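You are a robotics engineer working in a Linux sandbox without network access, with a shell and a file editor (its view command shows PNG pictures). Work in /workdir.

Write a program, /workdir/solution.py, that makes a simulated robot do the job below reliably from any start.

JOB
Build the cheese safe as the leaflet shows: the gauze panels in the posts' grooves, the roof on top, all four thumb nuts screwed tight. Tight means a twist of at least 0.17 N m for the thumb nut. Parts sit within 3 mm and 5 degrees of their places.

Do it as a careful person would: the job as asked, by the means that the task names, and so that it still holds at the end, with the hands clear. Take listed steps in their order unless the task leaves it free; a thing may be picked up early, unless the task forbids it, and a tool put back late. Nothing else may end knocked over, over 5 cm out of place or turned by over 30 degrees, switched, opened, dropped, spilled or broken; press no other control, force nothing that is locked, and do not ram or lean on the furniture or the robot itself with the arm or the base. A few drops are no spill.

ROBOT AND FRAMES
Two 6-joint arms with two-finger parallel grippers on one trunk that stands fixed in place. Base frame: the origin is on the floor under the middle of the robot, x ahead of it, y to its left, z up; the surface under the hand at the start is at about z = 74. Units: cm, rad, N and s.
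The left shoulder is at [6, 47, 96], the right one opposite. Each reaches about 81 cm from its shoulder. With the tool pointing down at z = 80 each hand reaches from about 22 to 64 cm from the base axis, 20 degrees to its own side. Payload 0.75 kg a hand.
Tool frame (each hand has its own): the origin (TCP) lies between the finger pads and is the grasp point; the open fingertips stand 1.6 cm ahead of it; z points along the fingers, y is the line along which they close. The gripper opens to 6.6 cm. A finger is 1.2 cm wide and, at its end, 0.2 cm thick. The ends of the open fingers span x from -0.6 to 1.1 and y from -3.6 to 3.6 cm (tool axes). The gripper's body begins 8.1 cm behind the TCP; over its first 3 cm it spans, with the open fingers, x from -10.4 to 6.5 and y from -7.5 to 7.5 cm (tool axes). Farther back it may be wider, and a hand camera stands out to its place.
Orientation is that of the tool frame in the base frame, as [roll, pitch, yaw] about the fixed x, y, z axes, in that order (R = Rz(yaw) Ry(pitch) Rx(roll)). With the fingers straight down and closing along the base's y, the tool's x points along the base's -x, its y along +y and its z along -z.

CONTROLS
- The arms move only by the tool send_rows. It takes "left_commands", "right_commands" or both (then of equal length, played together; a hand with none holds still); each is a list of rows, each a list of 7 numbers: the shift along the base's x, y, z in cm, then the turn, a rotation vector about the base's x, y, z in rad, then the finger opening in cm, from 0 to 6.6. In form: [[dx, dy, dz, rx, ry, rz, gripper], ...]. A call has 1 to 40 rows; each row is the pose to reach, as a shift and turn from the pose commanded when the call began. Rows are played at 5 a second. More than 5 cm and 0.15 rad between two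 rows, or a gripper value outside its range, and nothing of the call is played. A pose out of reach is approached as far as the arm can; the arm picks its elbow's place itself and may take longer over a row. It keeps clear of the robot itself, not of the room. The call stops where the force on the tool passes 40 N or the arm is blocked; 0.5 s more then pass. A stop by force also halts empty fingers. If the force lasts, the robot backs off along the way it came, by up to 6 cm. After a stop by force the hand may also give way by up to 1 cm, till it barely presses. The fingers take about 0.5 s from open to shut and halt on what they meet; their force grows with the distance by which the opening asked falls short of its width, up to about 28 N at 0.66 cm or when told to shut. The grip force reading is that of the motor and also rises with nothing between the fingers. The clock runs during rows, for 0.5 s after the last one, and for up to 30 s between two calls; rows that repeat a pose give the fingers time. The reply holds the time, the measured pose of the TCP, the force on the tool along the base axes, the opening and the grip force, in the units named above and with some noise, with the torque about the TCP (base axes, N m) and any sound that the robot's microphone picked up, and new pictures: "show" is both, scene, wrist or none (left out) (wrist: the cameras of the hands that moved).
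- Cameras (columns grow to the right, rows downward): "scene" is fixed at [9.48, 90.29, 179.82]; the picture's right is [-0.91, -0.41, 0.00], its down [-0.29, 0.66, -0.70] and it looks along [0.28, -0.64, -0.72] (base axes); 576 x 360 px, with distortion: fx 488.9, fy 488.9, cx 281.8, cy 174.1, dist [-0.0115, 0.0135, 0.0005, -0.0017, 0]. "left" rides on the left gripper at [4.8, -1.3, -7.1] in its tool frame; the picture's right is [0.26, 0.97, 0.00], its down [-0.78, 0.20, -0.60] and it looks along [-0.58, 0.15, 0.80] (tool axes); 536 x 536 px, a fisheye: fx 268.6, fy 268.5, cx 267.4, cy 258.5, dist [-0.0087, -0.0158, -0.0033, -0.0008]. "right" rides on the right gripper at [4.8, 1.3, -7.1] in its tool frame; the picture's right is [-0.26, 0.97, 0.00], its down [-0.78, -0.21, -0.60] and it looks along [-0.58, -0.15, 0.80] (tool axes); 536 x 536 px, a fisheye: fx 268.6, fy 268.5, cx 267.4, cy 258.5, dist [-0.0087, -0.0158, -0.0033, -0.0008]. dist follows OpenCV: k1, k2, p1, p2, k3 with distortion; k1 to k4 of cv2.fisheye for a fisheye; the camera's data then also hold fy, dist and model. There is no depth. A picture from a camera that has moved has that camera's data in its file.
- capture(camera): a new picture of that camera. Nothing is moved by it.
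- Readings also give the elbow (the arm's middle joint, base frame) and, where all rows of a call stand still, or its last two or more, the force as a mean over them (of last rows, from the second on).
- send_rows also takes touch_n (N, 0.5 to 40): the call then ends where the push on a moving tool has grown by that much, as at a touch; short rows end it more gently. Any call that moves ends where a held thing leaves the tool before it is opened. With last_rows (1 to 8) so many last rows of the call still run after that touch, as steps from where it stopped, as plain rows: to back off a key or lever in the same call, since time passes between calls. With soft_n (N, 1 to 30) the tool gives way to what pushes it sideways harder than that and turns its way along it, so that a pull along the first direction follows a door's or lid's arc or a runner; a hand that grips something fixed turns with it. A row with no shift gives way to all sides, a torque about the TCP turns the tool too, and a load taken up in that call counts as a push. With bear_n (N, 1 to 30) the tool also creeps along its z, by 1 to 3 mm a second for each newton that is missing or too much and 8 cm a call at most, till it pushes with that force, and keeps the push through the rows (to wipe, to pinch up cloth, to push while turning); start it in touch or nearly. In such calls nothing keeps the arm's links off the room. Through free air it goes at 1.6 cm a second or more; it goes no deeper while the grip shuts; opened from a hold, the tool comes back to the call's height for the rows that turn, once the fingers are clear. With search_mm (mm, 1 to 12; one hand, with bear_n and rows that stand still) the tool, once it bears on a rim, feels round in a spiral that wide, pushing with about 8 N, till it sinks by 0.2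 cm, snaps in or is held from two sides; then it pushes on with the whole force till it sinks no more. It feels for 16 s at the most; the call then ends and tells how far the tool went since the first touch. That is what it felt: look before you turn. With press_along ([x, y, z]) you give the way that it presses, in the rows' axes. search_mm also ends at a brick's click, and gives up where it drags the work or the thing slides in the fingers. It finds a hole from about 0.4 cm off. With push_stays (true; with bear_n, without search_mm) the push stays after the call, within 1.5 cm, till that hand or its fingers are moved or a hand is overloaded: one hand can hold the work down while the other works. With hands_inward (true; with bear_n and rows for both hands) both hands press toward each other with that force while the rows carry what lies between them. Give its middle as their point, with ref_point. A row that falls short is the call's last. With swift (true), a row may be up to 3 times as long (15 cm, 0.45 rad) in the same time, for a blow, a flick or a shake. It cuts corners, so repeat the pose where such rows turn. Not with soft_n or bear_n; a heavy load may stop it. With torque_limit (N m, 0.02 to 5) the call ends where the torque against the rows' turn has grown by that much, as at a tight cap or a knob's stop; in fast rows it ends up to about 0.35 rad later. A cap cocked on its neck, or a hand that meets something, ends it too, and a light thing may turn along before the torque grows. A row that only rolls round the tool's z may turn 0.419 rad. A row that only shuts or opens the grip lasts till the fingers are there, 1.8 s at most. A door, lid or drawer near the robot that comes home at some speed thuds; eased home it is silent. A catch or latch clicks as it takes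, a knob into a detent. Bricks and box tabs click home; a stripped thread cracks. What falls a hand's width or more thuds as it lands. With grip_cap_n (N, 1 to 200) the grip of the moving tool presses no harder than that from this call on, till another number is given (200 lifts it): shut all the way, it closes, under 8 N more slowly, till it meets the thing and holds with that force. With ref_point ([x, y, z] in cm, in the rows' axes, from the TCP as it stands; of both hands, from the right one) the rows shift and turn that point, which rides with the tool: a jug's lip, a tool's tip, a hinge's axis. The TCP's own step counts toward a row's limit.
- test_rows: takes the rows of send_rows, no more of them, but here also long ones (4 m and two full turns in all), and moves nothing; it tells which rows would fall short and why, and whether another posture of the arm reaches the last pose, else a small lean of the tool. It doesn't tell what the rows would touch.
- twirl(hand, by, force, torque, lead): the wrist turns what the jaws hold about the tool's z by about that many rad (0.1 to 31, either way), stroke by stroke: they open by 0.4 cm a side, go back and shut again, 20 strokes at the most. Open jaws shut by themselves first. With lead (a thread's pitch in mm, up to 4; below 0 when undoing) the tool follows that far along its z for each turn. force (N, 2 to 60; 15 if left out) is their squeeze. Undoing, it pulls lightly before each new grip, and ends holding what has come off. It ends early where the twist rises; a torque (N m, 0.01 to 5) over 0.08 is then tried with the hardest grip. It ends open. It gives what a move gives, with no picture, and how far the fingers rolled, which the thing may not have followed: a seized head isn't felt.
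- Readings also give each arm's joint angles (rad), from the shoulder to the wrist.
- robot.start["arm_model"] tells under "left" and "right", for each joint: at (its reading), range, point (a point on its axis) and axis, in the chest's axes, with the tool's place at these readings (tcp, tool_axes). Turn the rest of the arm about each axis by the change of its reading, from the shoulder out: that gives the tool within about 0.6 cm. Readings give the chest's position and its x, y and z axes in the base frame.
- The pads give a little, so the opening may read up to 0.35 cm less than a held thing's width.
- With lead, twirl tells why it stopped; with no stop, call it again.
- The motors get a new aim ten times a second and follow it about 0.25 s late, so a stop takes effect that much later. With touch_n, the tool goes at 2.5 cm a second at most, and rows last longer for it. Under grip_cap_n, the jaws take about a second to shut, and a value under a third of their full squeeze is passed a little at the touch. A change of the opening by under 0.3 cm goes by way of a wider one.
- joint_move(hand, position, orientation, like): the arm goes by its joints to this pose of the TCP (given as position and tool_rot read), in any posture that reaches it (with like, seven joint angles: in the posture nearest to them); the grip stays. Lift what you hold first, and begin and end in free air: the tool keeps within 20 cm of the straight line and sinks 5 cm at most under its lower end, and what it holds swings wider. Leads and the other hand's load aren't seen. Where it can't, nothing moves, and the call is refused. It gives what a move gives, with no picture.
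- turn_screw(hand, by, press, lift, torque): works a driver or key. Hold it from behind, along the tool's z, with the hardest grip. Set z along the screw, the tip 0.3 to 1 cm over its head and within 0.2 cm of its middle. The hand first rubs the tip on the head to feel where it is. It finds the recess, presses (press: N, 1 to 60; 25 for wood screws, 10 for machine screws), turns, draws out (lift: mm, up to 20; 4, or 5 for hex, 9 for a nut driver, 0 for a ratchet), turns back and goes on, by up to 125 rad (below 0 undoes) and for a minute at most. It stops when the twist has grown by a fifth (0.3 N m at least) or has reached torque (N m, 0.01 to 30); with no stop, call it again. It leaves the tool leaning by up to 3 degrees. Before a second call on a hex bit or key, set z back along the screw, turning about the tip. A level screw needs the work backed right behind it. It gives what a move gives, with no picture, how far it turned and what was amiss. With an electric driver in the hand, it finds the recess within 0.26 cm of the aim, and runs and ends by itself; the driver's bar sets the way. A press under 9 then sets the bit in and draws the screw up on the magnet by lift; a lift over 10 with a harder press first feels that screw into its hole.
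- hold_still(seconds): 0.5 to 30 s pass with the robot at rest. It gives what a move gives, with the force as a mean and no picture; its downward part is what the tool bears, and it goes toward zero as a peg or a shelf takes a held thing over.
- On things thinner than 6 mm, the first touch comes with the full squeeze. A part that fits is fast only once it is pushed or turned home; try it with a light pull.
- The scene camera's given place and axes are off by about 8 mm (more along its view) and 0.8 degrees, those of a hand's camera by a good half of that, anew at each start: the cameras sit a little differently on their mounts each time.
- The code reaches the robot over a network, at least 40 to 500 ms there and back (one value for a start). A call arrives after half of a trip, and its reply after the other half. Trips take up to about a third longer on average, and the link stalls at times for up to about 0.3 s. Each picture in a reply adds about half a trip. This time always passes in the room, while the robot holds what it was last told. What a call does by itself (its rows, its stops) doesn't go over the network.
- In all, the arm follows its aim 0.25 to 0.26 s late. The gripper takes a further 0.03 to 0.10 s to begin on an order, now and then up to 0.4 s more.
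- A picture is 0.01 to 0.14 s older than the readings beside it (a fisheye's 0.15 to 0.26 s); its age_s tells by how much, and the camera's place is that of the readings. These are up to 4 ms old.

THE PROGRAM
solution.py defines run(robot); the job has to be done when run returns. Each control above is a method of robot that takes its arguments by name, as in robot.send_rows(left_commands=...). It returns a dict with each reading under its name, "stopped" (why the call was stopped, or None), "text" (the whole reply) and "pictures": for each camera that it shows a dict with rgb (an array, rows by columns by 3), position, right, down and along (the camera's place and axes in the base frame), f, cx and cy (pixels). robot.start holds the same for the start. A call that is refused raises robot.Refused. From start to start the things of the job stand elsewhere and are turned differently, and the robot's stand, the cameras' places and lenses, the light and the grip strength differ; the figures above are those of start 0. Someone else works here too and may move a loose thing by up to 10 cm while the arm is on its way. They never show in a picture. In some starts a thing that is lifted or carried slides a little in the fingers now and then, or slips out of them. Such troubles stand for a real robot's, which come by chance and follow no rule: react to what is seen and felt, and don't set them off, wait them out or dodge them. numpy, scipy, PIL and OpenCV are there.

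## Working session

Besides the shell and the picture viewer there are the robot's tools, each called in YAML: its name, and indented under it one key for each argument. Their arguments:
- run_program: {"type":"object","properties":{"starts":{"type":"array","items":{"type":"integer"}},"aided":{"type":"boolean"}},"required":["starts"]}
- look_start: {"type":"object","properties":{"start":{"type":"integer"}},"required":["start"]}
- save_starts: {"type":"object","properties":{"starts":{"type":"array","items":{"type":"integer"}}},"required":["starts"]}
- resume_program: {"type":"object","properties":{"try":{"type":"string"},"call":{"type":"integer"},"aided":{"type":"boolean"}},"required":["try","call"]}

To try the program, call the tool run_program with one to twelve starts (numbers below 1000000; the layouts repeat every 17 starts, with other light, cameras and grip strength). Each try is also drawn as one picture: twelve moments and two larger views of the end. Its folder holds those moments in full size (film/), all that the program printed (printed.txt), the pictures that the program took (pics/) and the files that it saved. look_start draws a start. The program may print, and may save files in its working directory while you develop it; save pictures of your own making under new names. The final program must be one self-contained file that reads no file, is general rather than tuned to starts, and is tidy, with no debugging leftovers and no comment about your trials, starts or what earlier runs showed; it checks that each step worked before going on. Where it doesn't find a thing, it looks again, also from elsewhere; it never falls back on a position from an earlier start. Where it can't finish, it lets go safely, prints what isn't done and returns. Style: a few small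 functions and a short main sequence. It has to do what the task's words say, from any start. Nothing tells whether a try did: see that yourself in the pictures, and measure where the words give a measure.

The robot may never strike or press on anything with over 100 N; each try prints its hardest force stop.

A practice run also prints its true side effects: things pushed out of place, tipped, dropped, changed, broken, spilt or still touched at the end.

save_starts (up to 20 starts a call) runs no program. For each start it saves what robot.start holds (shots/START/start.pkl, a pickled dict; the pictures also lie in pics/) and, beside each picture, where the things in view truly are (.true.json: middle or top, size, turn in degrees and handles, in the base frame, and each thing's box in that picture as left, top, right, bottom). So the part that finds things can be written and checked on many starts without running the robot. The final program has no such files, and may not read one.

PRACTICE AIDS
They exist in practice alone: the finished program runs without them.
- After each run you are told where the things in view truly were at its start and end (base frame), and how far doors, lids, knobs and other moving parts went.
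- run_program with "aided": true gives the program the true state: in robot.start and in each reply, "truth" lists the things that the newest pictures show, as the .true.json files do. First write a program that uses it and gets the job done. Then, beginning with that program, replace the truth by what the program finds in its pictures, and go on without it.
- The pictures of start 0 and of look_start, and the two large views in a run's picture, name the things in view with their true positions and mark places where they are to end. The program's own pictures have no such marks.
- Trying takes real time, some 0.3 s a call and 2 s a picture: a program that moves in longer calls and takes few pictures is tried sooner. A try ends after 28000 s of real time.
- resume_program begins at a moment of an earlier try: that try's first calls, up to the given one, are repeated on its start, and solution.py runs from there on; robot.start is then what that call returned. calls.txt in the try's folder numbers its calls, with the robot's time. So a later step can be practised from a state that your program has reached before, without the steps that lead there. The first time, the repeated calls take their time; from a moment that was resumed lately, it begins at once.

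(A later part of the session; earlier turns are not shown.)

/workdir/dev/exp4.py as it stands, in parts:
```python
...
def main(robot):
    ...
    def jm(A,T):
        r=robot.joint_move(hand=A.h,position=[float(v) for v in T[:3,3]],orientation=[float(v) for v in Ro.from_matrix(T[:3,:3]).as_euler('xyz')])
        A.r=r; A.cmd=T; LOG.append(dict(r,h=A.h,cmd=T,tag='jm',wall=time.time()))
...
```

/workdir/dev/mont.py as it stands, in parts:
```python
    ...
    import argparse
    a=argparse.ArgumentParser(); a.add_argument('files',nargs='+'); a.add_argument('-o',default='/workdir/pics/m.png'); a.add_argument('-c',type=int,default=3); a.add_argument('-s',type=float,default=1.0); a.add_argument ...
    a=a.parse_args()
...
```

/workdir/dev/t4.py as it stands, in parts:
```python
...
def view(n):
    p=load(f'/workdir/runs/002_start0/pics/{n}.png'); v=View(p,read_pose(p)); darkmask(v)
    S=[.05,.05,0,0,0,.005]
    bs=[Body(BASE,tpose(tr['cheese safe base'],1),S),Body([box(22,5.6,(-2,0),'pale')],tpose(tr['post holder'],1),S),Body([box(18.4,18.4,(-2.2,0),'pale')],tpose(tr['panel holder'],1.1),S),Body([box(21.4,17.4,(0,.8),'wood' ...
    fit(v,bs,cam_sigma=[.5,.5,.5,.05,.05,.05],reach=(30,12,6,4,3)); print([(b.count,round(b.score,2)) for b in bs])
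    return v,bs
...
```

```bash
cd /workdir; mkdir -p old; cp dev/vis.py dev/kin.py dev/shapes.py dev/util.py old/; cat > dev/kin.py <<'E'
import cv2
import numpy as np
from scipy.ndimage import maximum_filter1d
from scipy.spatial import ConvexHull
from scipy.spatial.transform import Rotation

# ---------------------------------------------------------------- poses and arm kinematics

PI = np.pi
SIDE = {'left': -1.0, 'right': 1.0}
UPPER_ARM, FOREARM, HAND = np.array([5.955, 0, 30.0]), 30.0, 19.97
LOW = np.array([-3.054, -1.815, 0.035, -3.054, -1.832, -3.054])
HIGH = np.array([3.054, 1.221, 3.106, 3.054, 2.199, 3.054])


def rot_x(a):
    return np.array([[1, 0, 0], [0, np.cos(a), -np.sin(a)], [0, np.sin(a), np.cos(a)]])


def rot_y(a):
    return np.array([[np.cos(a), 0, np.sin(a)], [0, 1, 0], [-np.sin(a), 0, np.cos(a)]])


def rot_z(a):
    return np.array([[np.cos(a), -np.sin(a), 0], [np.sin(a), np.cos(a), 0], [0, 0, 1]])


def pose(p=(0, 0, 0), R=np.eye(3)):
    T = np.eye(4)
    T[:3, :3], T[:3, 3] = R, p
    return T


def inv(T):
    return pose(-T[:3, :3].T @ T[:3, 3], T[:3, :3].T)


def apply(T, points):
    return np.asarray(points, float) @ T[:3, :3].T + T[:3, 3]


def rotvec(R):
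    return Rotation.from_matrix(R).as_rotvec()


def twist(x):
    return pose(x[:3], cv2.Rodrigues(np.array(x[3:], float))[0])


def untwist(T):
    return np.r_[T[:3, 3], rotvec(T[:3, :3])]


def raised(T, height):
    return pose((0, 0, height)) @ T


def heading(T):
    return np.arctan2(T[1, 0], T[0, 0])


def down(yaw, lean=0.0):
    """The tool pointing down, its camera looking toward yaw; lean tips the fingers that way."""
    return rot_z(yaw) @ rot_y(PI - lean)


def shoulder(hand):
    return np.array([6, -47 * SIDE[hand], 96])


def fk(hand, q):
    s = SIDE[hand]
    waist = rot_z(s * q[0])
    forearm = waist @ rot_y(q[1] + q[2])
    R = forearm @ rot_z(s * q[3]) @ rot_y(q[4]) @ rot_z(s * q[5])
    return pose(shoulder(hand) + waist @ rot_y(q[1]) @ UPPER_ARM + forearm[:, 2] * FOREARM + R[:, 2] * HAND, R)


def ik(hand, T):
    """Elbow-up, wrist-down joint angles for a tool pose; the arm is stretched where it is out of reach."""
    s, wrist = SIDE[hand], T[:3, 3] - HAND * T[:3, 2] - shoulder(hand)
    upper, crook = np.linalg.norm(UPPER_ARM), np.arctan2(UPPER_ARM[0], UPPER_ARM[2])
    bend = np.arccos(np.clip((wrist @ wrist - upper ** 2 - FOREARM ** 2) / (2 * upper * FOREARM), -1, 1))
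    waist = np.arctan2(wrist[1], wrist[0])
    lift = np.arctan2(np.hypot(*wrist[:2]), wrist[2]) - np.arctan2(FOREARM * np.sin(bend), upper + FOREARM * np.cos(bend))
    W = (rot_z(waist) @ rot_y(lift + bend)).T @ T[:3, :3]
    return np.array([s * waist, lift - crook, bend + crook, s * np.arctan2(W[1, 2], W[0, 2]),
                     np.arccos(np.clip(W[2, 2], -1, 1)), s * np.arctan2(W[2, 1], -W[2, 0])])


def read_tool(reply, hand):
    return pose(reply[hand + '_position'], Rotation.from_euler('xyz', reply[hand + '_tool_rot']).as_matrix())


E
cat > dev/shapes.py <<'E'
# ---------------------------------------------------------------- shapes

TABLE_Z = 74.0
COLOUR = dict(table=(80, 120, 170), wood=(222, 192, 135), pale=(228, 198, 160), post=(205, 170, 125), slate=(82, 92, 112),
              hole=(52, 40, 27), green=(95, 155, 118), gauze=(135, 130, 125), brass=(170, 135, 70), knurl=(75, 65, 40),
              handle=(125, 85, 70), finger=(28, 28, 30))
PAINT = {name: i for i, name in enumerate(COLOUR)}
RGB = np.array(list(COLOUR.values()), float)


def solid(points, paint, edges=None):
    """A convex solid: its corners, face planes, edges (all, or those listed by corner) and paint."""
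    points = np.array(points, float)
    planes = np.unique(ConvexHull(points).equations.round(6) + 0.0, axis=0)
    on = np.abs(points @ planes[:, :3].T + planes[:, 3]) < 1e-3
    if edges is None:
        edges = np.argwhere(np.triu(on.astype(int) @ on.T >= 2, 1))
    return points, planes, points[np.array(edges, int).reshape(-1, 2)], PAINT[paint]


def box(x, y, z, paint, edges=None):
    x, y, z = (span(0, v) if np.isscalar(v) else v for v in (x, y, z))
    return solid([(a, b, c) for a in x for b in y for c in z], paint, edges)


def disc(x, y, width, z, paint, sides=12, edges=None):
    angles = np.arange(sides) * 2 * PI / sides
    r = width / 2 * (1 + (PI / sides) ** 2 / 3)
    return solid([(x + r * np.cos(a), y + r * np.sin(a), c) for a in angles for c in z], paint, edges)


def span(middle, size):
    return middle - size / 2, middle + size / 2


def panel_shape(length):
    stiles = [box(span(s * (length / 2 - 0.7), 1.4), 0.6, (0, 9.7), 'green') for s in (-1, 1)]
    rails = [box(length - 2.8, 0.6, z, 'green') for z in ((0, 1.2), (8.5, 9.7))]
    return stiles + rails + [box(length - 2.8, 0.1, (1.2, 8.5), 'gauze', ())]


def finger_shape(side):
    """The pointed end with the three edges that show, and a block that hides the rest; y counts from the pad."""
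    tip = [(-0.18, 0.004, 1.567), (0.818, 0.004, 1.567), (0.818, 0.132, 1.567), (-1.776, 0.439, -3), (1.439, 1.462, -1.5),
           (-1.776, 1.6, -3), (1.439, 0.3, -1.5)]
    rest = [(x, y, z) for x in (-1.5, 1.9) for y, z in ((0.5, -1.5), (2.2, -0.8), (6, -3.5))]
    rest += [(x, y, -6.5) for x in (-3.5, 2.5) for y in (0, 6)] + [(-2.2, 0.3, -3)]
    return [solid(np.multiply(tip, (1, side, 1)), 'finger', ((0, 1), (0, 3), (2, 4))),
            solid(np.multiply(rest, (1, side, 1)), 'finger', ())]


# Origins: the top of the base and of the holders, a post's shoulder, the underside of the other parts.
CORNERS = np.array([(-1, -1), (1, -1), (1, 1), (-1, 1)]) * (8.5, 6.5)
POST_HEIGHT, PANEL_HEIGHT, ROOF_THICKNESS, NUT_HEIGHT = 9.8, 9.7, 0.8, 1.2
BASE = [box(21.4, 17.4, (-2, 0), 'wood'), box(13.6, 9.6, (-0.3, 0.005), 'slate')]
BASE += [box(span(x, 1.68), span(y, 1.68), (-0.3, 0.005), 'hole') for x, y in CORNERS]
POST = [box(x, y, (0, POST_HEIGHT), 'post') for x, y in (((-1.2, 0.6), (-1.2, 0.6)), ((0.36, 1.2), (0.36, 1.2)),
                                                          ((0.6, 1.2), (-1.2, -0.36)), ((-1.2, -0.36), (0.6, 1.2)))]
POST += [box(1.6, 1.6, (-1.3, 0), 'post'), disc(0, 0, 0.6, (POST_HEIGHT, POST_HEIGHT + 1.6), 'brass', 8)]
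ROOF = [box(21.4, 17.4, (0, ROOF_THICKNESS), 'wood'), box(6.6, 1.8, (ROOF_THICKNESS, 3.8), 'handle')]
ROOF += [disc(x, y, 0.9, (0.4, ROOF_THICKNESS + 0.005), 'hole') for x, y in CORNERS]
NUT = [disc(0, 0, 2.45, (0, NUT_HEIGHT), 'knurl', 16), disc(0, 0, 2.4, (0.6, NUT_HEIGHT + 0.005), 'brass', 16, ())]
POST_HOLDER, PANEL_HOLDER = [box(22, 5.6, (-2, 0), 'pale')], [box(18.4, 18.4, (-2.2, 0), 'pale')]
POST_SLOTS, PANEL_SLOTS = (-8.25, -2.75, 2.75, 8.25), ((-7.2, 11.7), (-2.4, 15.7), (2.4, 11.7), (7.2, 15.7))


E
cat > dev/vis.py <<'E'
# ---------------------------------------------------------------- what is known: frames with a joint uncertainty

class Belief:
    """All estimated frames and the covariance of their errors, six numbers each."""

    def __init__(self):
        self.frames, self.cov = [], np.zeros((0, 0))

    def add(self, frame):
        self.frames.append(frame)
        self.cov = np.pad(self.cov, (0, 6))
        return slice(len(self.cov) - 6, len(self.cov))

    def bodies(self):
        return [f for f in self.frames if isinstance(f, Body) and f.known]


def sigmas(across, up, tilt, turn):
    return np.array([across, across, up, tilt, tilt, turn])


class Frame:
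    """A pose in a parent frame, or in the room."""

    def __init__(self, belief, state, parent, sigma):
        self.belief, self.state, self.parent, self.cols = belief, state, parent, belief.add(self)
        self.doubt(sigma)

    def doubt(self, sigma, keep=1.0):
        """Add uncertainty; with keep under 1 the error is also that much less tied to what is known."""
        cov = self.belief.cov
        cov[self.cols] *= keep
        cov[:, self.cols] *= keep
        cov[self.cols, self.cols] += np.diag(np.square(sigma) + 1e-10)

    def put(self, T, parent, sigma):
        """Start afresh at pose T in the room, riding on parent."""
        self.parent, self.state = parent, T if parent is None else inv(parent.T) @ T
        self.doubt(sigma, keep=0)

    @property
    def T(self):
        return self.state if self.parent is None else self.parent.T @ self.state

    def correct(self, state, error):
        self.state = state @ twist(error)

    def slopes(self):
        """How the frame shifts and turns about the room's origin with each number of the belief."""
        J = np.zeros((6, len(self.belief.cov))) if self.parent is None else self.parent.slopes()
        T = self.T
        J[:, self.cols] = np.block([[T[:3, :3], np.cross(T[:3, 3], T[:3, :3].T).T], [np.zeros((3, 3)), T[:3, :3]]])
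        return J


class Joints(Frame):
    """The end of an arm: the read angles q and, as state, the offsets by which they are wrong."""

    def __init__(self, belief, hand):
        super().__init__(belief, np.zeros(6), None, np.full(6, 0.035))
        self.hand, self.q = hand, np.zeros(6)

    @property
    def T(self):
        return fk(self.hand, self.q + self.state)

    def correct(self, state, error):
        self.state = state + error

    def slopes(self):
        J, back = np.zeros((6, len(self.belief.cov))), inv(self.T)
        J[:, self.cols] = np.transpose([untwist(fk(self.hand, self.q + self.state + d) @ back) for d in 1e-6 * np.eye(6)]) / 1e-6
        return J


class Body(Frame):
    """A frame with a shape of convex solids. known: its pose can be trusted; score: how well it fitted last."""

    def __init__(self, belief, name, solids, state=np.eye(4), parent=None, sigma=np.zeros(6)):
        super().__init__(belief, state, parent, sigma)
        self.name, self.known, self.score, self.count = name, parent is not None, 0.0, 0
        self.points, self.planes, self.edges = (np.concatenate([s[i] for s in solids]) for i in range(3))
        self.first = np.cumsum([0] + [len(s[1]) for s in solids[:-1]])
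        self.part = np.repeat(np.arange(len(solids)), [len(s[1]) for s in solids])
        self.paint = np.array([s[3] for s in solids])

    def hit(self, origin, rays):
        """Which rays come near the body; the distance, paint and surface normal where they meet it."""
        T = self.T
        o, d = apply(inv(T), origin), rays @ T[:3, :3] + 1e-12
        a, b = (self.points.min(0) - o) / d, (self.points.max(0) - o) / d
        near = np.flatnonzero(np.minimum(a, b).max(1).clip(0) <= np.maximum(a, b).min(1))
        facing = d[near] @ self.planes[:, :3].T
        t = -(self.planes[:, :3] @ o + self.planes[:, 3]) / facing
        front = np.where(facing < 0, t, -np.inf)
        enter = np.maximum.reduceat(front, self.first, 1)
        leave = np.minimum.reduceat(np.where(facing > 0, t, np.inf), self.first, 1)
        enter = np.where((enter <= leave) & (enter > 0), enter, np.inf)
        k = enter.argmin(1)
        face = np.where(self.part == k[:, None], front, -np.inf).argmax(1)
        return near, enter.min(1), self.paint[k], self.planes[face, :3] @ T[:3, :3].T

    def outline(self, eye, step):
        """Points on the body's edges, about step rad apart as seen from eye, and the edges' directions."""
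        a, b = apply(self.T, self.edges).transpose(1, 0, 2)
        length = np.linalg.norm(b - a, axis=1)
        n = (length / (step * np.linalg.norm((a + b) / 2 - eye, axis=1).clip(7))).astype(int).clip(1)
        k = np.repeat(np.arange(len(n)), n)
        share = (np.arange(len(k)) - (np.cumsum(n) - n)[k] + 0.7) / (n[k] + 0.4)
        return a[k] + share[:, None] * (b - a)[k], ((b - a) / length[:, None])[k]


# ---------------------------------------------------------------- fitting the shapes' edges to a picture

def features(rgb):
    """Brightness, warmth and greenness; the last two hardly change with shade."""
    r, g, b = np.moveaxis(np.asarray(rgb, np.float32), -1, 0)
    s = r + g + b + 30
    return np.stack([0.5 * np.log(s), 2 * (r - b) / s, 1.5 * (2 * g - r - b) / s], -1)


def sample(image, uv):
    uv = uv.astype(np.float32)
    return cv2.remap(image, uv[..., 0], uv[..., 1], cv2.INTER_LINEAR, borderMode=cv2.BORDER_REPLICATE)


class View:
    """A fisheye picture and the frame of its camera."""

    def __init__(self, picture, camera):
        self.camera, self.rgb = camera, np.ascontiguousarray(picture['rgb'][..., :3]).astype(np.float32)
        self.features = features(cv2.GaussianBlur(self.rgb, (0, 0), 0.7))
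        self.f, self.c = np.array([picture['f'], picture['fy']]), np.array([picture['cx'], picture['cy']])
        self.dist = np.asarray(picture['dist'], float)
        v, u = np.indices(self.rgb.shape[:2])
        self.open = (np.hypot(u - self.c[0], v - self.c[1]) < 0.985 * self.f[0]) & (np.minimum(u, v) > 3) & (u < len(u) - 4) & (v < 470)

    def bend(self, angle):
        return np.polyval(np.r_[self.dist[::-1], 1], np.minimum(angle, 1.45) ** 2)

    def pixel(self, points):
        P = apply(inv(self.camera.T), points)
        r = np.hypot(P[..., 0], P[..., 1]) + 1e-9
        angle = np.arctan2(r, P[..., 2])
        return P[..., :2] * (angle * self.bend(angle) / r)[..., None] * self.f + self.c

    def ray(self, uv):
        m = (np.asarray(uv, float) - self.c) / self.f
        angle = r = np.hypot(m[..., 0], m[..., 1]) + 1e-9
        for _ in range(5):
            angle = r / self.bend(angle)
        return np.concatenate([m * (np.sin(angle) / r)[..., None], np.cos(angle)[..., None]], -1) @ self.camera.T[:3, :3].T

    def sees(self, uv):
        i = np.clip(np.round(uv).astype(int), 0, len(self.open) - 1)
        return self.open[i[..., 1], i[..., 0]]

    def cast(self, bodies, uv):
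        """Distance, paint and normal of what the pixels should show; the table where no body is."""
        rays, eye = self.ray(uv), self.camera.T[:3, 3]
        far = (TABLE_Z - eye[2]) / np.minimum(rays[:, 2], -0.02) + 5.0
        paint, normal = np.zeros(len(rays), int), np.tile([0, 0, 1.0], (len(rays), 1))
        for body in bodies:
            i, d, p, n = body.hit(eye, rays)
            m = d < far[i]
            far[i[m]], paint[i[m]], normal[i[m]] = d[m], p[m], n[m]
        return far, paint, normal


def visible_edges(view, used):
    """Edge points that should show: place, pixel, normal, owner, the change of colour across, and whether it is clean."""
    eye, bodies = view.camera.T[:3, 3], view.camera.belief.bodies()
    parts = [b.outline(eye, 4 / view.f[0]) for b in used]
    P, along = (np.concatenate([p[i] for p in parts]) for i in (0, 1))
    owner = np.repeat(np.arange(len(used)), [len(p[0]) for p in parts])
    uv = view.pixel(P)
    t = view.pixel(P + 0.01 * along) - uv
    size = np.linalg.norm(t, axis=1)
    m = view.sees(uv) & (size > 0.003)
    P, uv, owner, n = P[m], uv[m], owner[m], np.c_[-t[m, 1], t[m, 0]] / size[m, None]
    (d0, p0, n0), (d1, p1, n1) = (view.cast(bodies, uv + s * 0.02 * n) for s in (-1, 1))
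    shaped = (np.abs(d0 - d1) > 0.15) | ((n0 * n1).sum(1) < 0.6)
    m = ((p0 != p1) | shaped & (p0 != PAINT['finger'])) & (np.abs(np.minimum(d0, d1) - np.linalg.norm(P - eye, axis=1)) < 0.06)
    P, uv, owner, n, p0, p1, n0, n1 = (a[m] for a in (P, uv, owner, n, p0, p1, n0, n1))
    (_, q0, m0), (_, q1, m1) = (view.cast(bodies, uv + s * 1.8 * n) for s in (-1, 1))
    clean = (q0 == p0) & (q1 == p1) & ((m0 * n0).sum(1) > 0.6) & ((m1 * n1).sum(1) > 0.6)
    a, b = (features(RGB[p] * (0.66 + 0.34 * k[:, 2:].clip(0, 1))) for p, k in ((q0, m0), (q1, m1)))
    return P, uv, n, owner, b - a, clean


def edge_strength(view, uv, n, change, reach):
    """For each point, how well an edge of the expected kind fits at each offset along its normal."""
    offsets = np.arange(-reach - 1, reach + 1.1, 0.5)
    at, t = uv[:, None] + offsets[:, None] * n[:, None], np.c_[n[:, 1], -n[:, 0]][:, None]
    f = (sample(view.features, at + t) + sample(view.features, at - t)) / 2
    step, size = f[:, 4:] - f[:, :-4], np.linalg.norm(change, axis=1)[:, None]
    signed, total = (step * (change / (size + 1e-6))[:, None]).sum(2).clip(0), np.linalg.norm(step, axis=2) + 1e-6
    g = np.where(size > 0.22, signed ** 2 / total, total)
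    g = np.where(g >= maximum_filter1d(g, 5, axis=1), g, 0) * view.sees(at[:, 2:-2])
    return offsets[2:-2], g * g / (g * g + (0.03 + 0.13 * size) ** 2)


def exact_edge(view, uv, n, offset):
    """The sub-pixel offset of the colour step that lies near the given one."""
    t = np.c_[n[:, 1], -n[:, 0]][:, None]
    for _ in range(2):
        at = uv[:, None] + (offset[:, None] + np.linspace(-2, 2, 9))[..., None] * n[:, None]
        c = sample(view.rgb, at + t) + sample(view.rgb, at) + sample(view.rgb, at - t)
        d = c[:, -1:] - c[:, :1]
        level = ((c - c[:, :1]) * d).sum(2) / ((d * d).sum(2) + 1e-3)
        offset = offset + np.clip(2.25 - 0.5 * level.sum(1), -0.7, 0.7)
    return offset


def rough_match(J, offsets, strength, moved, reach):
    """Random search for the correction that puts most points on edges."""
    rng = np.random.default_rng(0)
    power, ways = np.linalg.eigh(J.T @ J / len(J))
    power, ways = power[-10:].clip(0), ways[:, -10:]
    spread, x = (power > 0.05) / np.sqrt(1 + 2 * power / reach ** 2), np.zeros(10)
    for width in (reach / 4, reach / 7, reach / 12):
        soft = np.minimum(cv2.GaussianBlur(strength.astype(np.float32), (0, 1), 2 * width, sigmaY=0.01) * 5 * width, 1)
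        tries = np.r_[[x], x + rng.normal(size=(700, 10)) * spread * rng.uniform(0.2, 1.2, (700, 1))]
        i = np.clip(np.round((tries @ (J @ ways).T - offsets[0]) * 2).astype(int), 0, len(offsets) - 1)
        x = tries[(soft[np.arange(len(J)), i].sum(1) - ((tries + moved @ ways) ** 2).sum(1)).argmax()]
        spread = spread / 2
    return ways @ x


def fit(view, used, reaches):
    """Correct the belief till the edges of the used bodies lie on those in the picture, and score each body."""
    belief = view.camera.belief
    root = np.linalg.cholesky(belief.cov + 1e-12 * np.eye(len(belief.cov)))
    states, moved = [f.state for f in belief.frames], np.zeros(len(root))
    for body in used:
        body.score = body.count = 0
    for reach in reaches:
        P, uv, n, owner, change, clean = visible_edges(view, used)
        if len(P) < 6:
            return
        slope = np.stack([((view.pixel(P + 1e-3 * e) - uv) * n).sum(1) / 1e-3 for e in np.eye(3)], 1)
        lever, own = np.c_[slope, np.cross(P, slope)], view.camera.slopes()
        J = np.concatenate([lever[owner == i] @ ((b.slopes() - own) @ root) for i, b in enumerate(used)])
        offsets, strength = edge_strength(view, uv, n, change, reach)
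        x = rough_match(J, offsets, strength, moved, reach) if reach > 5 else np.zeros(len(root))
        for width in (2.5, 1.5, 1.0) if reach > 3 else (1.2, 0.8):
            k = (strength * np.exp(-0.5 * ((offsets - (J @ x)[:, None]) / (1.5 * width)) ** 2)).argmax(1)
            found, sure = offsets[k] if reach > 4 else exact_edge(view, uv, n, offsets[k]), strength[np.arange(len(k)), k]
            for _ in range(3):
                miss = found - J @ x
                weight = sure * np.where(clean, 1, 0.15) / (1 + (miss / (0.7 * width)) ** 2) ** 2
                H = J.T * weight @ J + np.eye(len(root))
                x = np.linalg.solve(H, J.T * weight @ found - moved)
        moved = moved + x
        for frame, state in zip(belief.frames, states):
            frame.correct(state, root[frame.cols] @ moved)
    belief.cov = root @ np.linalg.solve(H, root.T)
    good = (sure > 0.3) & (np.abs(miss) < 1.0)
    for i, body in enumerate(used):
        told = (owner == i) & (np.linalg.norm(change, axis=1) > 0.15)
        body.count, body.score = told.sum(), good[told].sum() / max(told.sum(), 1)
    view.last = (P, uv + (J @ x)[:, None] * n, n, owner, miss, good, weight)  # DEV


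E
cat > dev/util.py <<'E'
import os
os.environ['OMP_NUM_THREADS']=os.environ['OPENBLAS_NUM_THREADS']='1'
import json, pickle, glob, sys, time
import numpy as np
np.set_printoptions(precision=3,suppress=True,linewidth=200)
for _f in ('kin','shapes','vis','arm','find','job'):
    if os.path.exists(f'/workdir/dev/{_f}.py'): exec(compile(open(f'/workdir/dev/{_f}.py').read(),f'/workdir/dev/{_f}.py','exec'))
D=np.radians
def load(path):
    p = json.load(open(path.replace('.png', '.json'))); p['rgb'] = cv2.imread(path)[..., ::-1].copy()
    return p
def read_pose(pic):
    U, _, V = np.linalg.svd(np.c_[pic['right'], pic['down'], pic['along']])
    return pose(pic['position'], U @ V)
def draw(v,s=1.5,crop=None,mask=False):
    im=v.rgb.astype(np.uint8).copy()
    if mask:
        vv,u=np.indices((268,268))*2.; f=(v.cast(v.camera.belief.bodies(),np.c_[u.ravel(),vv.ravel()])[1]==PAINT['finger']).reshape(268,268)
        f=cv2.resize(f.astype(np.uint8),(536,536))|~v.open
        e=cv2.morphologyEx(f.astype(np.uint8),cv2.MORPH_GRADIENT,np.ones((2,2),np.uint8))>0; im[e]=(200,0,200)
    im=cv2.resize(im,None,fx=s,fy=s,interpolation=cv2.INTER_CUBIC)
    if hasattr(v,'last'):
        P,uv,n,owner,miss,good,w=v.last
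        for p,g in zip(uv,good): cv2.circle(im,np.int32(((p+.5)*s-.5)*16),12,(0,255,0) if g else (255,0,0),-1,cv2.LINE_AA,4)
    if crop: im=im[int(crop[1]*s):int(crop[3]*s),int(crop[0]*s):int(crop[2]*s)]
    return im
def save(ims,cols=2,out='/workdir/pics/m.png'):
    h=max(i.shape[0] for i in ims); w=max(i.shape[1] for i in ims)
    cols=min(cols,len(ims)); W=np.zeros((h*((len(ims)+cols-1)//cols),w*cols,3),np.uint8)
    for k,i in enumerate(ims): W[h*(k//cols):h*(k//cols)+i.shape[0],w*(k%cols):w*(k%cols)+i.shape[1]]=i
    cv2.imwrite(out,W[...,::-1])
def truth(s): return json.load(open(f'/workdir/shots/{s%17}/pics/000_scene.true.json'))['things']
def tpose(t,dz=0): return pose(np.array(t['centre'])+[0,0,dz],rot_z(D(t['yaw'])))
E
cat > dev/t9.py <<'E'
exec(open('/workdir/dev/util.py').read())
MOUNT = dict(left=(4.78, -1.26, -7.03, -0.5441, -0.4185, 1.264), right=(4.83, 1.25, -7.01, -0.4485, -0.5822, 1.7588))
L=pickle.load(open('runs/002_start0/log.pkl','rb'))
B=Belief(); A={}
for h in SIDE:
    j=Joints(B,h); t=Frame(B,np.eye(4),j,sigmas(.05,.05,.002,.002)); c=Frame(B,twist(np.array(MOUNT[h])),t,sigmas(.4,.4,.012,.012))
    A[h]=(j,t,c,[Body(B,'finger',finger_shape(s),parent=t) for s in(-1,1)])
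tr={t['name']:t for t in truth(0)}
def mk(n,sh,t,dz):
    b=Body(B,n,sh,tpose(t,dz),None,sigmas(.3,.03,.001,.03)); b.known=True; return b
base=mk('base',BASE,tr['cheese safe base'],1); roof=mk('roof',ROOF,tr['cheese safe roof'],-1.9); ph=mk('ph',POST_HOLDER,tr['post holder'],1); nh=mk('nh',PANEL_HOLDER,tr['panel holder'],1.1)
posts=[Body(B,'post',POST,pose((x,0,0)),ph,sigmas(.05,.02,.01,.02)) for x in POST_SLOTS]
pan=[Body(B,'panel',panel_shape(l),pose((0,y,-1.7)),nh,sigmas(.05,.02,.01,.005)) for y,l in PANEL_SLOTS]
nuts=[mk('nut',NUT,t,-.6) for t in truth(0) if 'nut' in t['name']]
ims=[]; first={'left':1,'right':1}
L=[r for r in L if r.get('pictures')]
for r in L[3:]:
    for h in SIDE:
        if h not in r['pictures']: continue
        j,t,c,F=A[h]; j.q=ik(h,read_tool(r,h)); t.state=np.eye(4); t.doubt(sigmas(.05,.05,.002,.002),0)
        for s,f in zip((-1,1),F): f.state=pose((0,s*r[h+'_finger_gap']/2,0))
        v=View(r['pictures'][h],c); t0=time.time()
        if first[h]:
            fit(v,F,(20,8,4,3)); first[h]=0
            fit(v,[base if h=='left' else roof],(30,12,6,4))
        used=[b for b in B.bodies() if np.linalg.norm(b.T[:3,3]-c.T[:3,3])<45 and (b.name!='finger' or b in F)]
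        fit(v,used,(8,4,3))
        print(h,round(time.time()-t0,2),j.state,' '.join(f'{b.name}:{b.score:.2f}/{b.count}' for b in used if b.count), untwist(t.state))
        ims.append(draw(v,1.5,None,True))
for b in B.bodies(): print(b.name,untwist(b.state))
pickle.dump(ims,open('/tmp/ims.pkl','wb'))
save([ims[i] for i in (0,4,8,9)],2)
E
python3 dev/t9.py
```

```text
left 1.32 [-0.022 -0.005  0.009  0.045  0.025  0.003] finger:0.72/54 finger:1.00/49 base:0.99/195 ph:0.98/106 post:0.66/41 post:0.70/66 post:0.82/78 post:0.79/84 nut:0.92/25 [ 0.001  0.002 -0.001  0.     0.    -0.   ]
left 0.5 [-0.019  0.014 -0.032  0.043  0.05  -0.002] finger:0.98/54 finger:1.00/49 base:0.99/368 ph:0.96/114 nh:0.93/43 post:0.86/22 post:0.91/33 post:0.94/35 post:0.91/35 panel:1.00/6 [ 0.035 -0.011 -0.034 -0.001 -0.001  0.001]
left 0.5 [-0.017  0.019 -0.041  0.038  0.052  0.007] finger:1.00/54 finger:1.00/49 base:1.00/307 ph:0.95/83 nh:0.97/76 post:0.82/33 post:0.81/77 post:0.71/77 panel:0.55/104 panel:0.77/81 panel:1.00/3 nut:0.00/1 [ 0.004  0.117  0.105 -0.003  0.003 -0.004]
left 0.94 [-0.018  0.014 -0.031  0.042  0.051  0.003] finger:1.00/54 finger:0.90/49 base:0.95/260 ph:0.82/102 nh:0.98/103 post:0.78/9 post:0.70/57 post:0.81/95 post:0.61/100 panel:0.59/116 panel:0.79/147 panel:0.54/69 panel:1.00/10 [ 0.157 -0.149 -0.078  0.001 -0.001 -0.001]
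left 0.81 [-0.016  0.015 -0.032  0.039  0.049  0.005] finger:0.93/54 finger:1.00/49 base:0.56/78 ph:0.64/149 nh:0.93/120 post:0.76/131 post:0.58/151 post:0.60/147 post:0.56/132 panel:0.26/35 panel:0.77/198 [-0.036  0.007  0.077 -0.002 -0.    -0.   ]
left 0.57 [-0.016  0.02  -0.039  0.035  0.051  0.002] finger:0.87/54 finger:0.98/49 base:0.56/86 ph:0.62/153 nh:0.95/126 post:0.89/96 post:0.66/152 post:0.65/147 post:0.58/91 panel:0.53/62 panel:0.77/215 [ 0.096  0.128  0.255 -0.005  0.002 -0.002]
left 0.6 [-0.016  0.019 -0.037  0.035  0.049  0.003] finger:1.00/54 finger:1.00/49 base:0.76/157 ph:0.58/152 nh:0.83/117 post:0.75/151 post:0.49/136 post:0.59/142 post:0.32/44 panel:0.50/8 panel:0.74/207 [ 0.056  0.001  0.068  0.001 -0.003 -0.013]
left 0.51 [-0.015  0.02  -0.038  0.033  0.049  0.003] finger:0.85/54 finger:1.00/49 base:0.88/136 ph:0.61/149 nh:0.86/118 post:0.75/149 post:0.46/138 post:0.59/147 post:0.46/78 panel:0.74/176 [ 0.121  0.123  0.138 -0.001  0.001 -0.007]
left 0.57 [-0.016  0.02  -0.039  0.033  0.048  0.002] finger:1.00/54 finger:1.00/49 base:0.91/148 ph:1.00/95 nh:0.98/112 post:0.60/179 post:0.31/147 post:0.62/139 post:0.69/105 panel:0.62/8 panel:0.73/59 panel:0.73/138 [ 0.049 -0.067  0.042 -0.    -0.    -0.   ]
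left 1.09 [-0.016  0.015 -0.028  0.033  0.044  0.004] finger:1.00/54 finger:1.00/49 base:0.67/24 ph:1.00/88 nh:0.99/77 post:0.71/117 post:0.71/91 post:0.63/86 post:0.79/14 panel:0.69/182 panel:0.66/246 panel:0.78/186 panel:0.68/168 [-0.043  0.095  0.124  0.     0.001 -0.001]
left 0.53 [-0.016  0.014 -0.027  0.033  0.044  0.005] finger:0.91/54 finger:1.00/49 ph:0.86/104 nh:1.00/90 post:0.62/104 post:0.59/79 post:0.71/7 panel:0.65/171 panel:0.60/268 panel:0.76/214 panel:0.64/214 [ 0.05   0.012  0.071  0.001 -0.001  0.   ]
right 0.61 [ 0.007 -0.016  0.034 -0.006 -0.046 -0.027] finger:1.00/48 finger:0.98/52 base:0.70/10 roof:0.84/307 nut:0.67/27 nut:0.56/25 nut:0.54/28 [ 0.007 -0.005  0.005 -0.    -0.    -0.   ]
right 0.19 [ 0.007 -0.006  0.019 -0.006 -0.033 -0.027] finger:1.00/49 finger:1.00/52 roof:1.00/146 nut:0.52/29 nut:1.00/1 nut:0.38/58 [ 0.056 -0.007  0.013 -0.     0.     0.   ]
right 0.2 [ 0.007 -0.005  0.017 -0.006 -0.032 -0.027] finger:1.00/49 finger:1.00/52 roof:1.00/145 nut:0.52/23 nut:0.46/69 [ 0.029 -0.009  0.011 -0.    -0.    -0.   ]
right 0.17 [ 0.007  0.     0.007 -0.006 -0.025 -0.027] finger:0.98/49 finger:0.96/52 roof:0.98/129 nut:0.56/27 nut:0.80/15 nut:0.40/25 nut:0.58/12 [ 0.061 -0.008  0.006  0.     0.001 -0.   ]
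finger [ 0.    -3.305  0.     0.     0.    -0.   ]
finger [ 0.     3.305  0.     0.    -0.    -0.   ]
finger [-0.  -3.3  0.  -0.  -0.   0. ]
finger [ 0.   3.3  0.  -0.   0.   0. ]
base [55.618  5.913 75.943  0.001 -0.001  0.645]
roof [ 47.529 -25.84   74.006  -0.001   0.     -1.549]
ph [63.233 34.637 76.043  0.001  0.    -1.215]
nh [42.859 37.918 76.238  0.001 -0.    -1.555]
post [-8.259 -0.024  0.016  0.002 -0.004  0.012]
post [-2.743 -0.023  0.006  0.001 -0.004 -0.   ]
post [2.746 0.012 0.    0.004 0.    0.001]
post [ 8.264  0.022 -0.005  0.005  0.    -0.009]
panel [ 0.013 -7.235 -1.707  0.009  0.002  0.002]
panel [ 0.    -2.402 -1.701  0.005 -0.002 -0.   ]
panel [-0.019  2.425 -1.712  0.005  0.     0.001]
panel [-0.029  7.168 -1.669  0.003  0.001 -0.001]
nut [ 59.742 -44.423  73.995   0.      0.      2.758]
nut [ 69.475 -36.422  74.002   0.      0.      0.977]
nut [ 61.019 -26.475  73.998  -0.     -0.      1.572]
nut [ 66.537 -16.841  73.997  -0.      0.      3.054]
```

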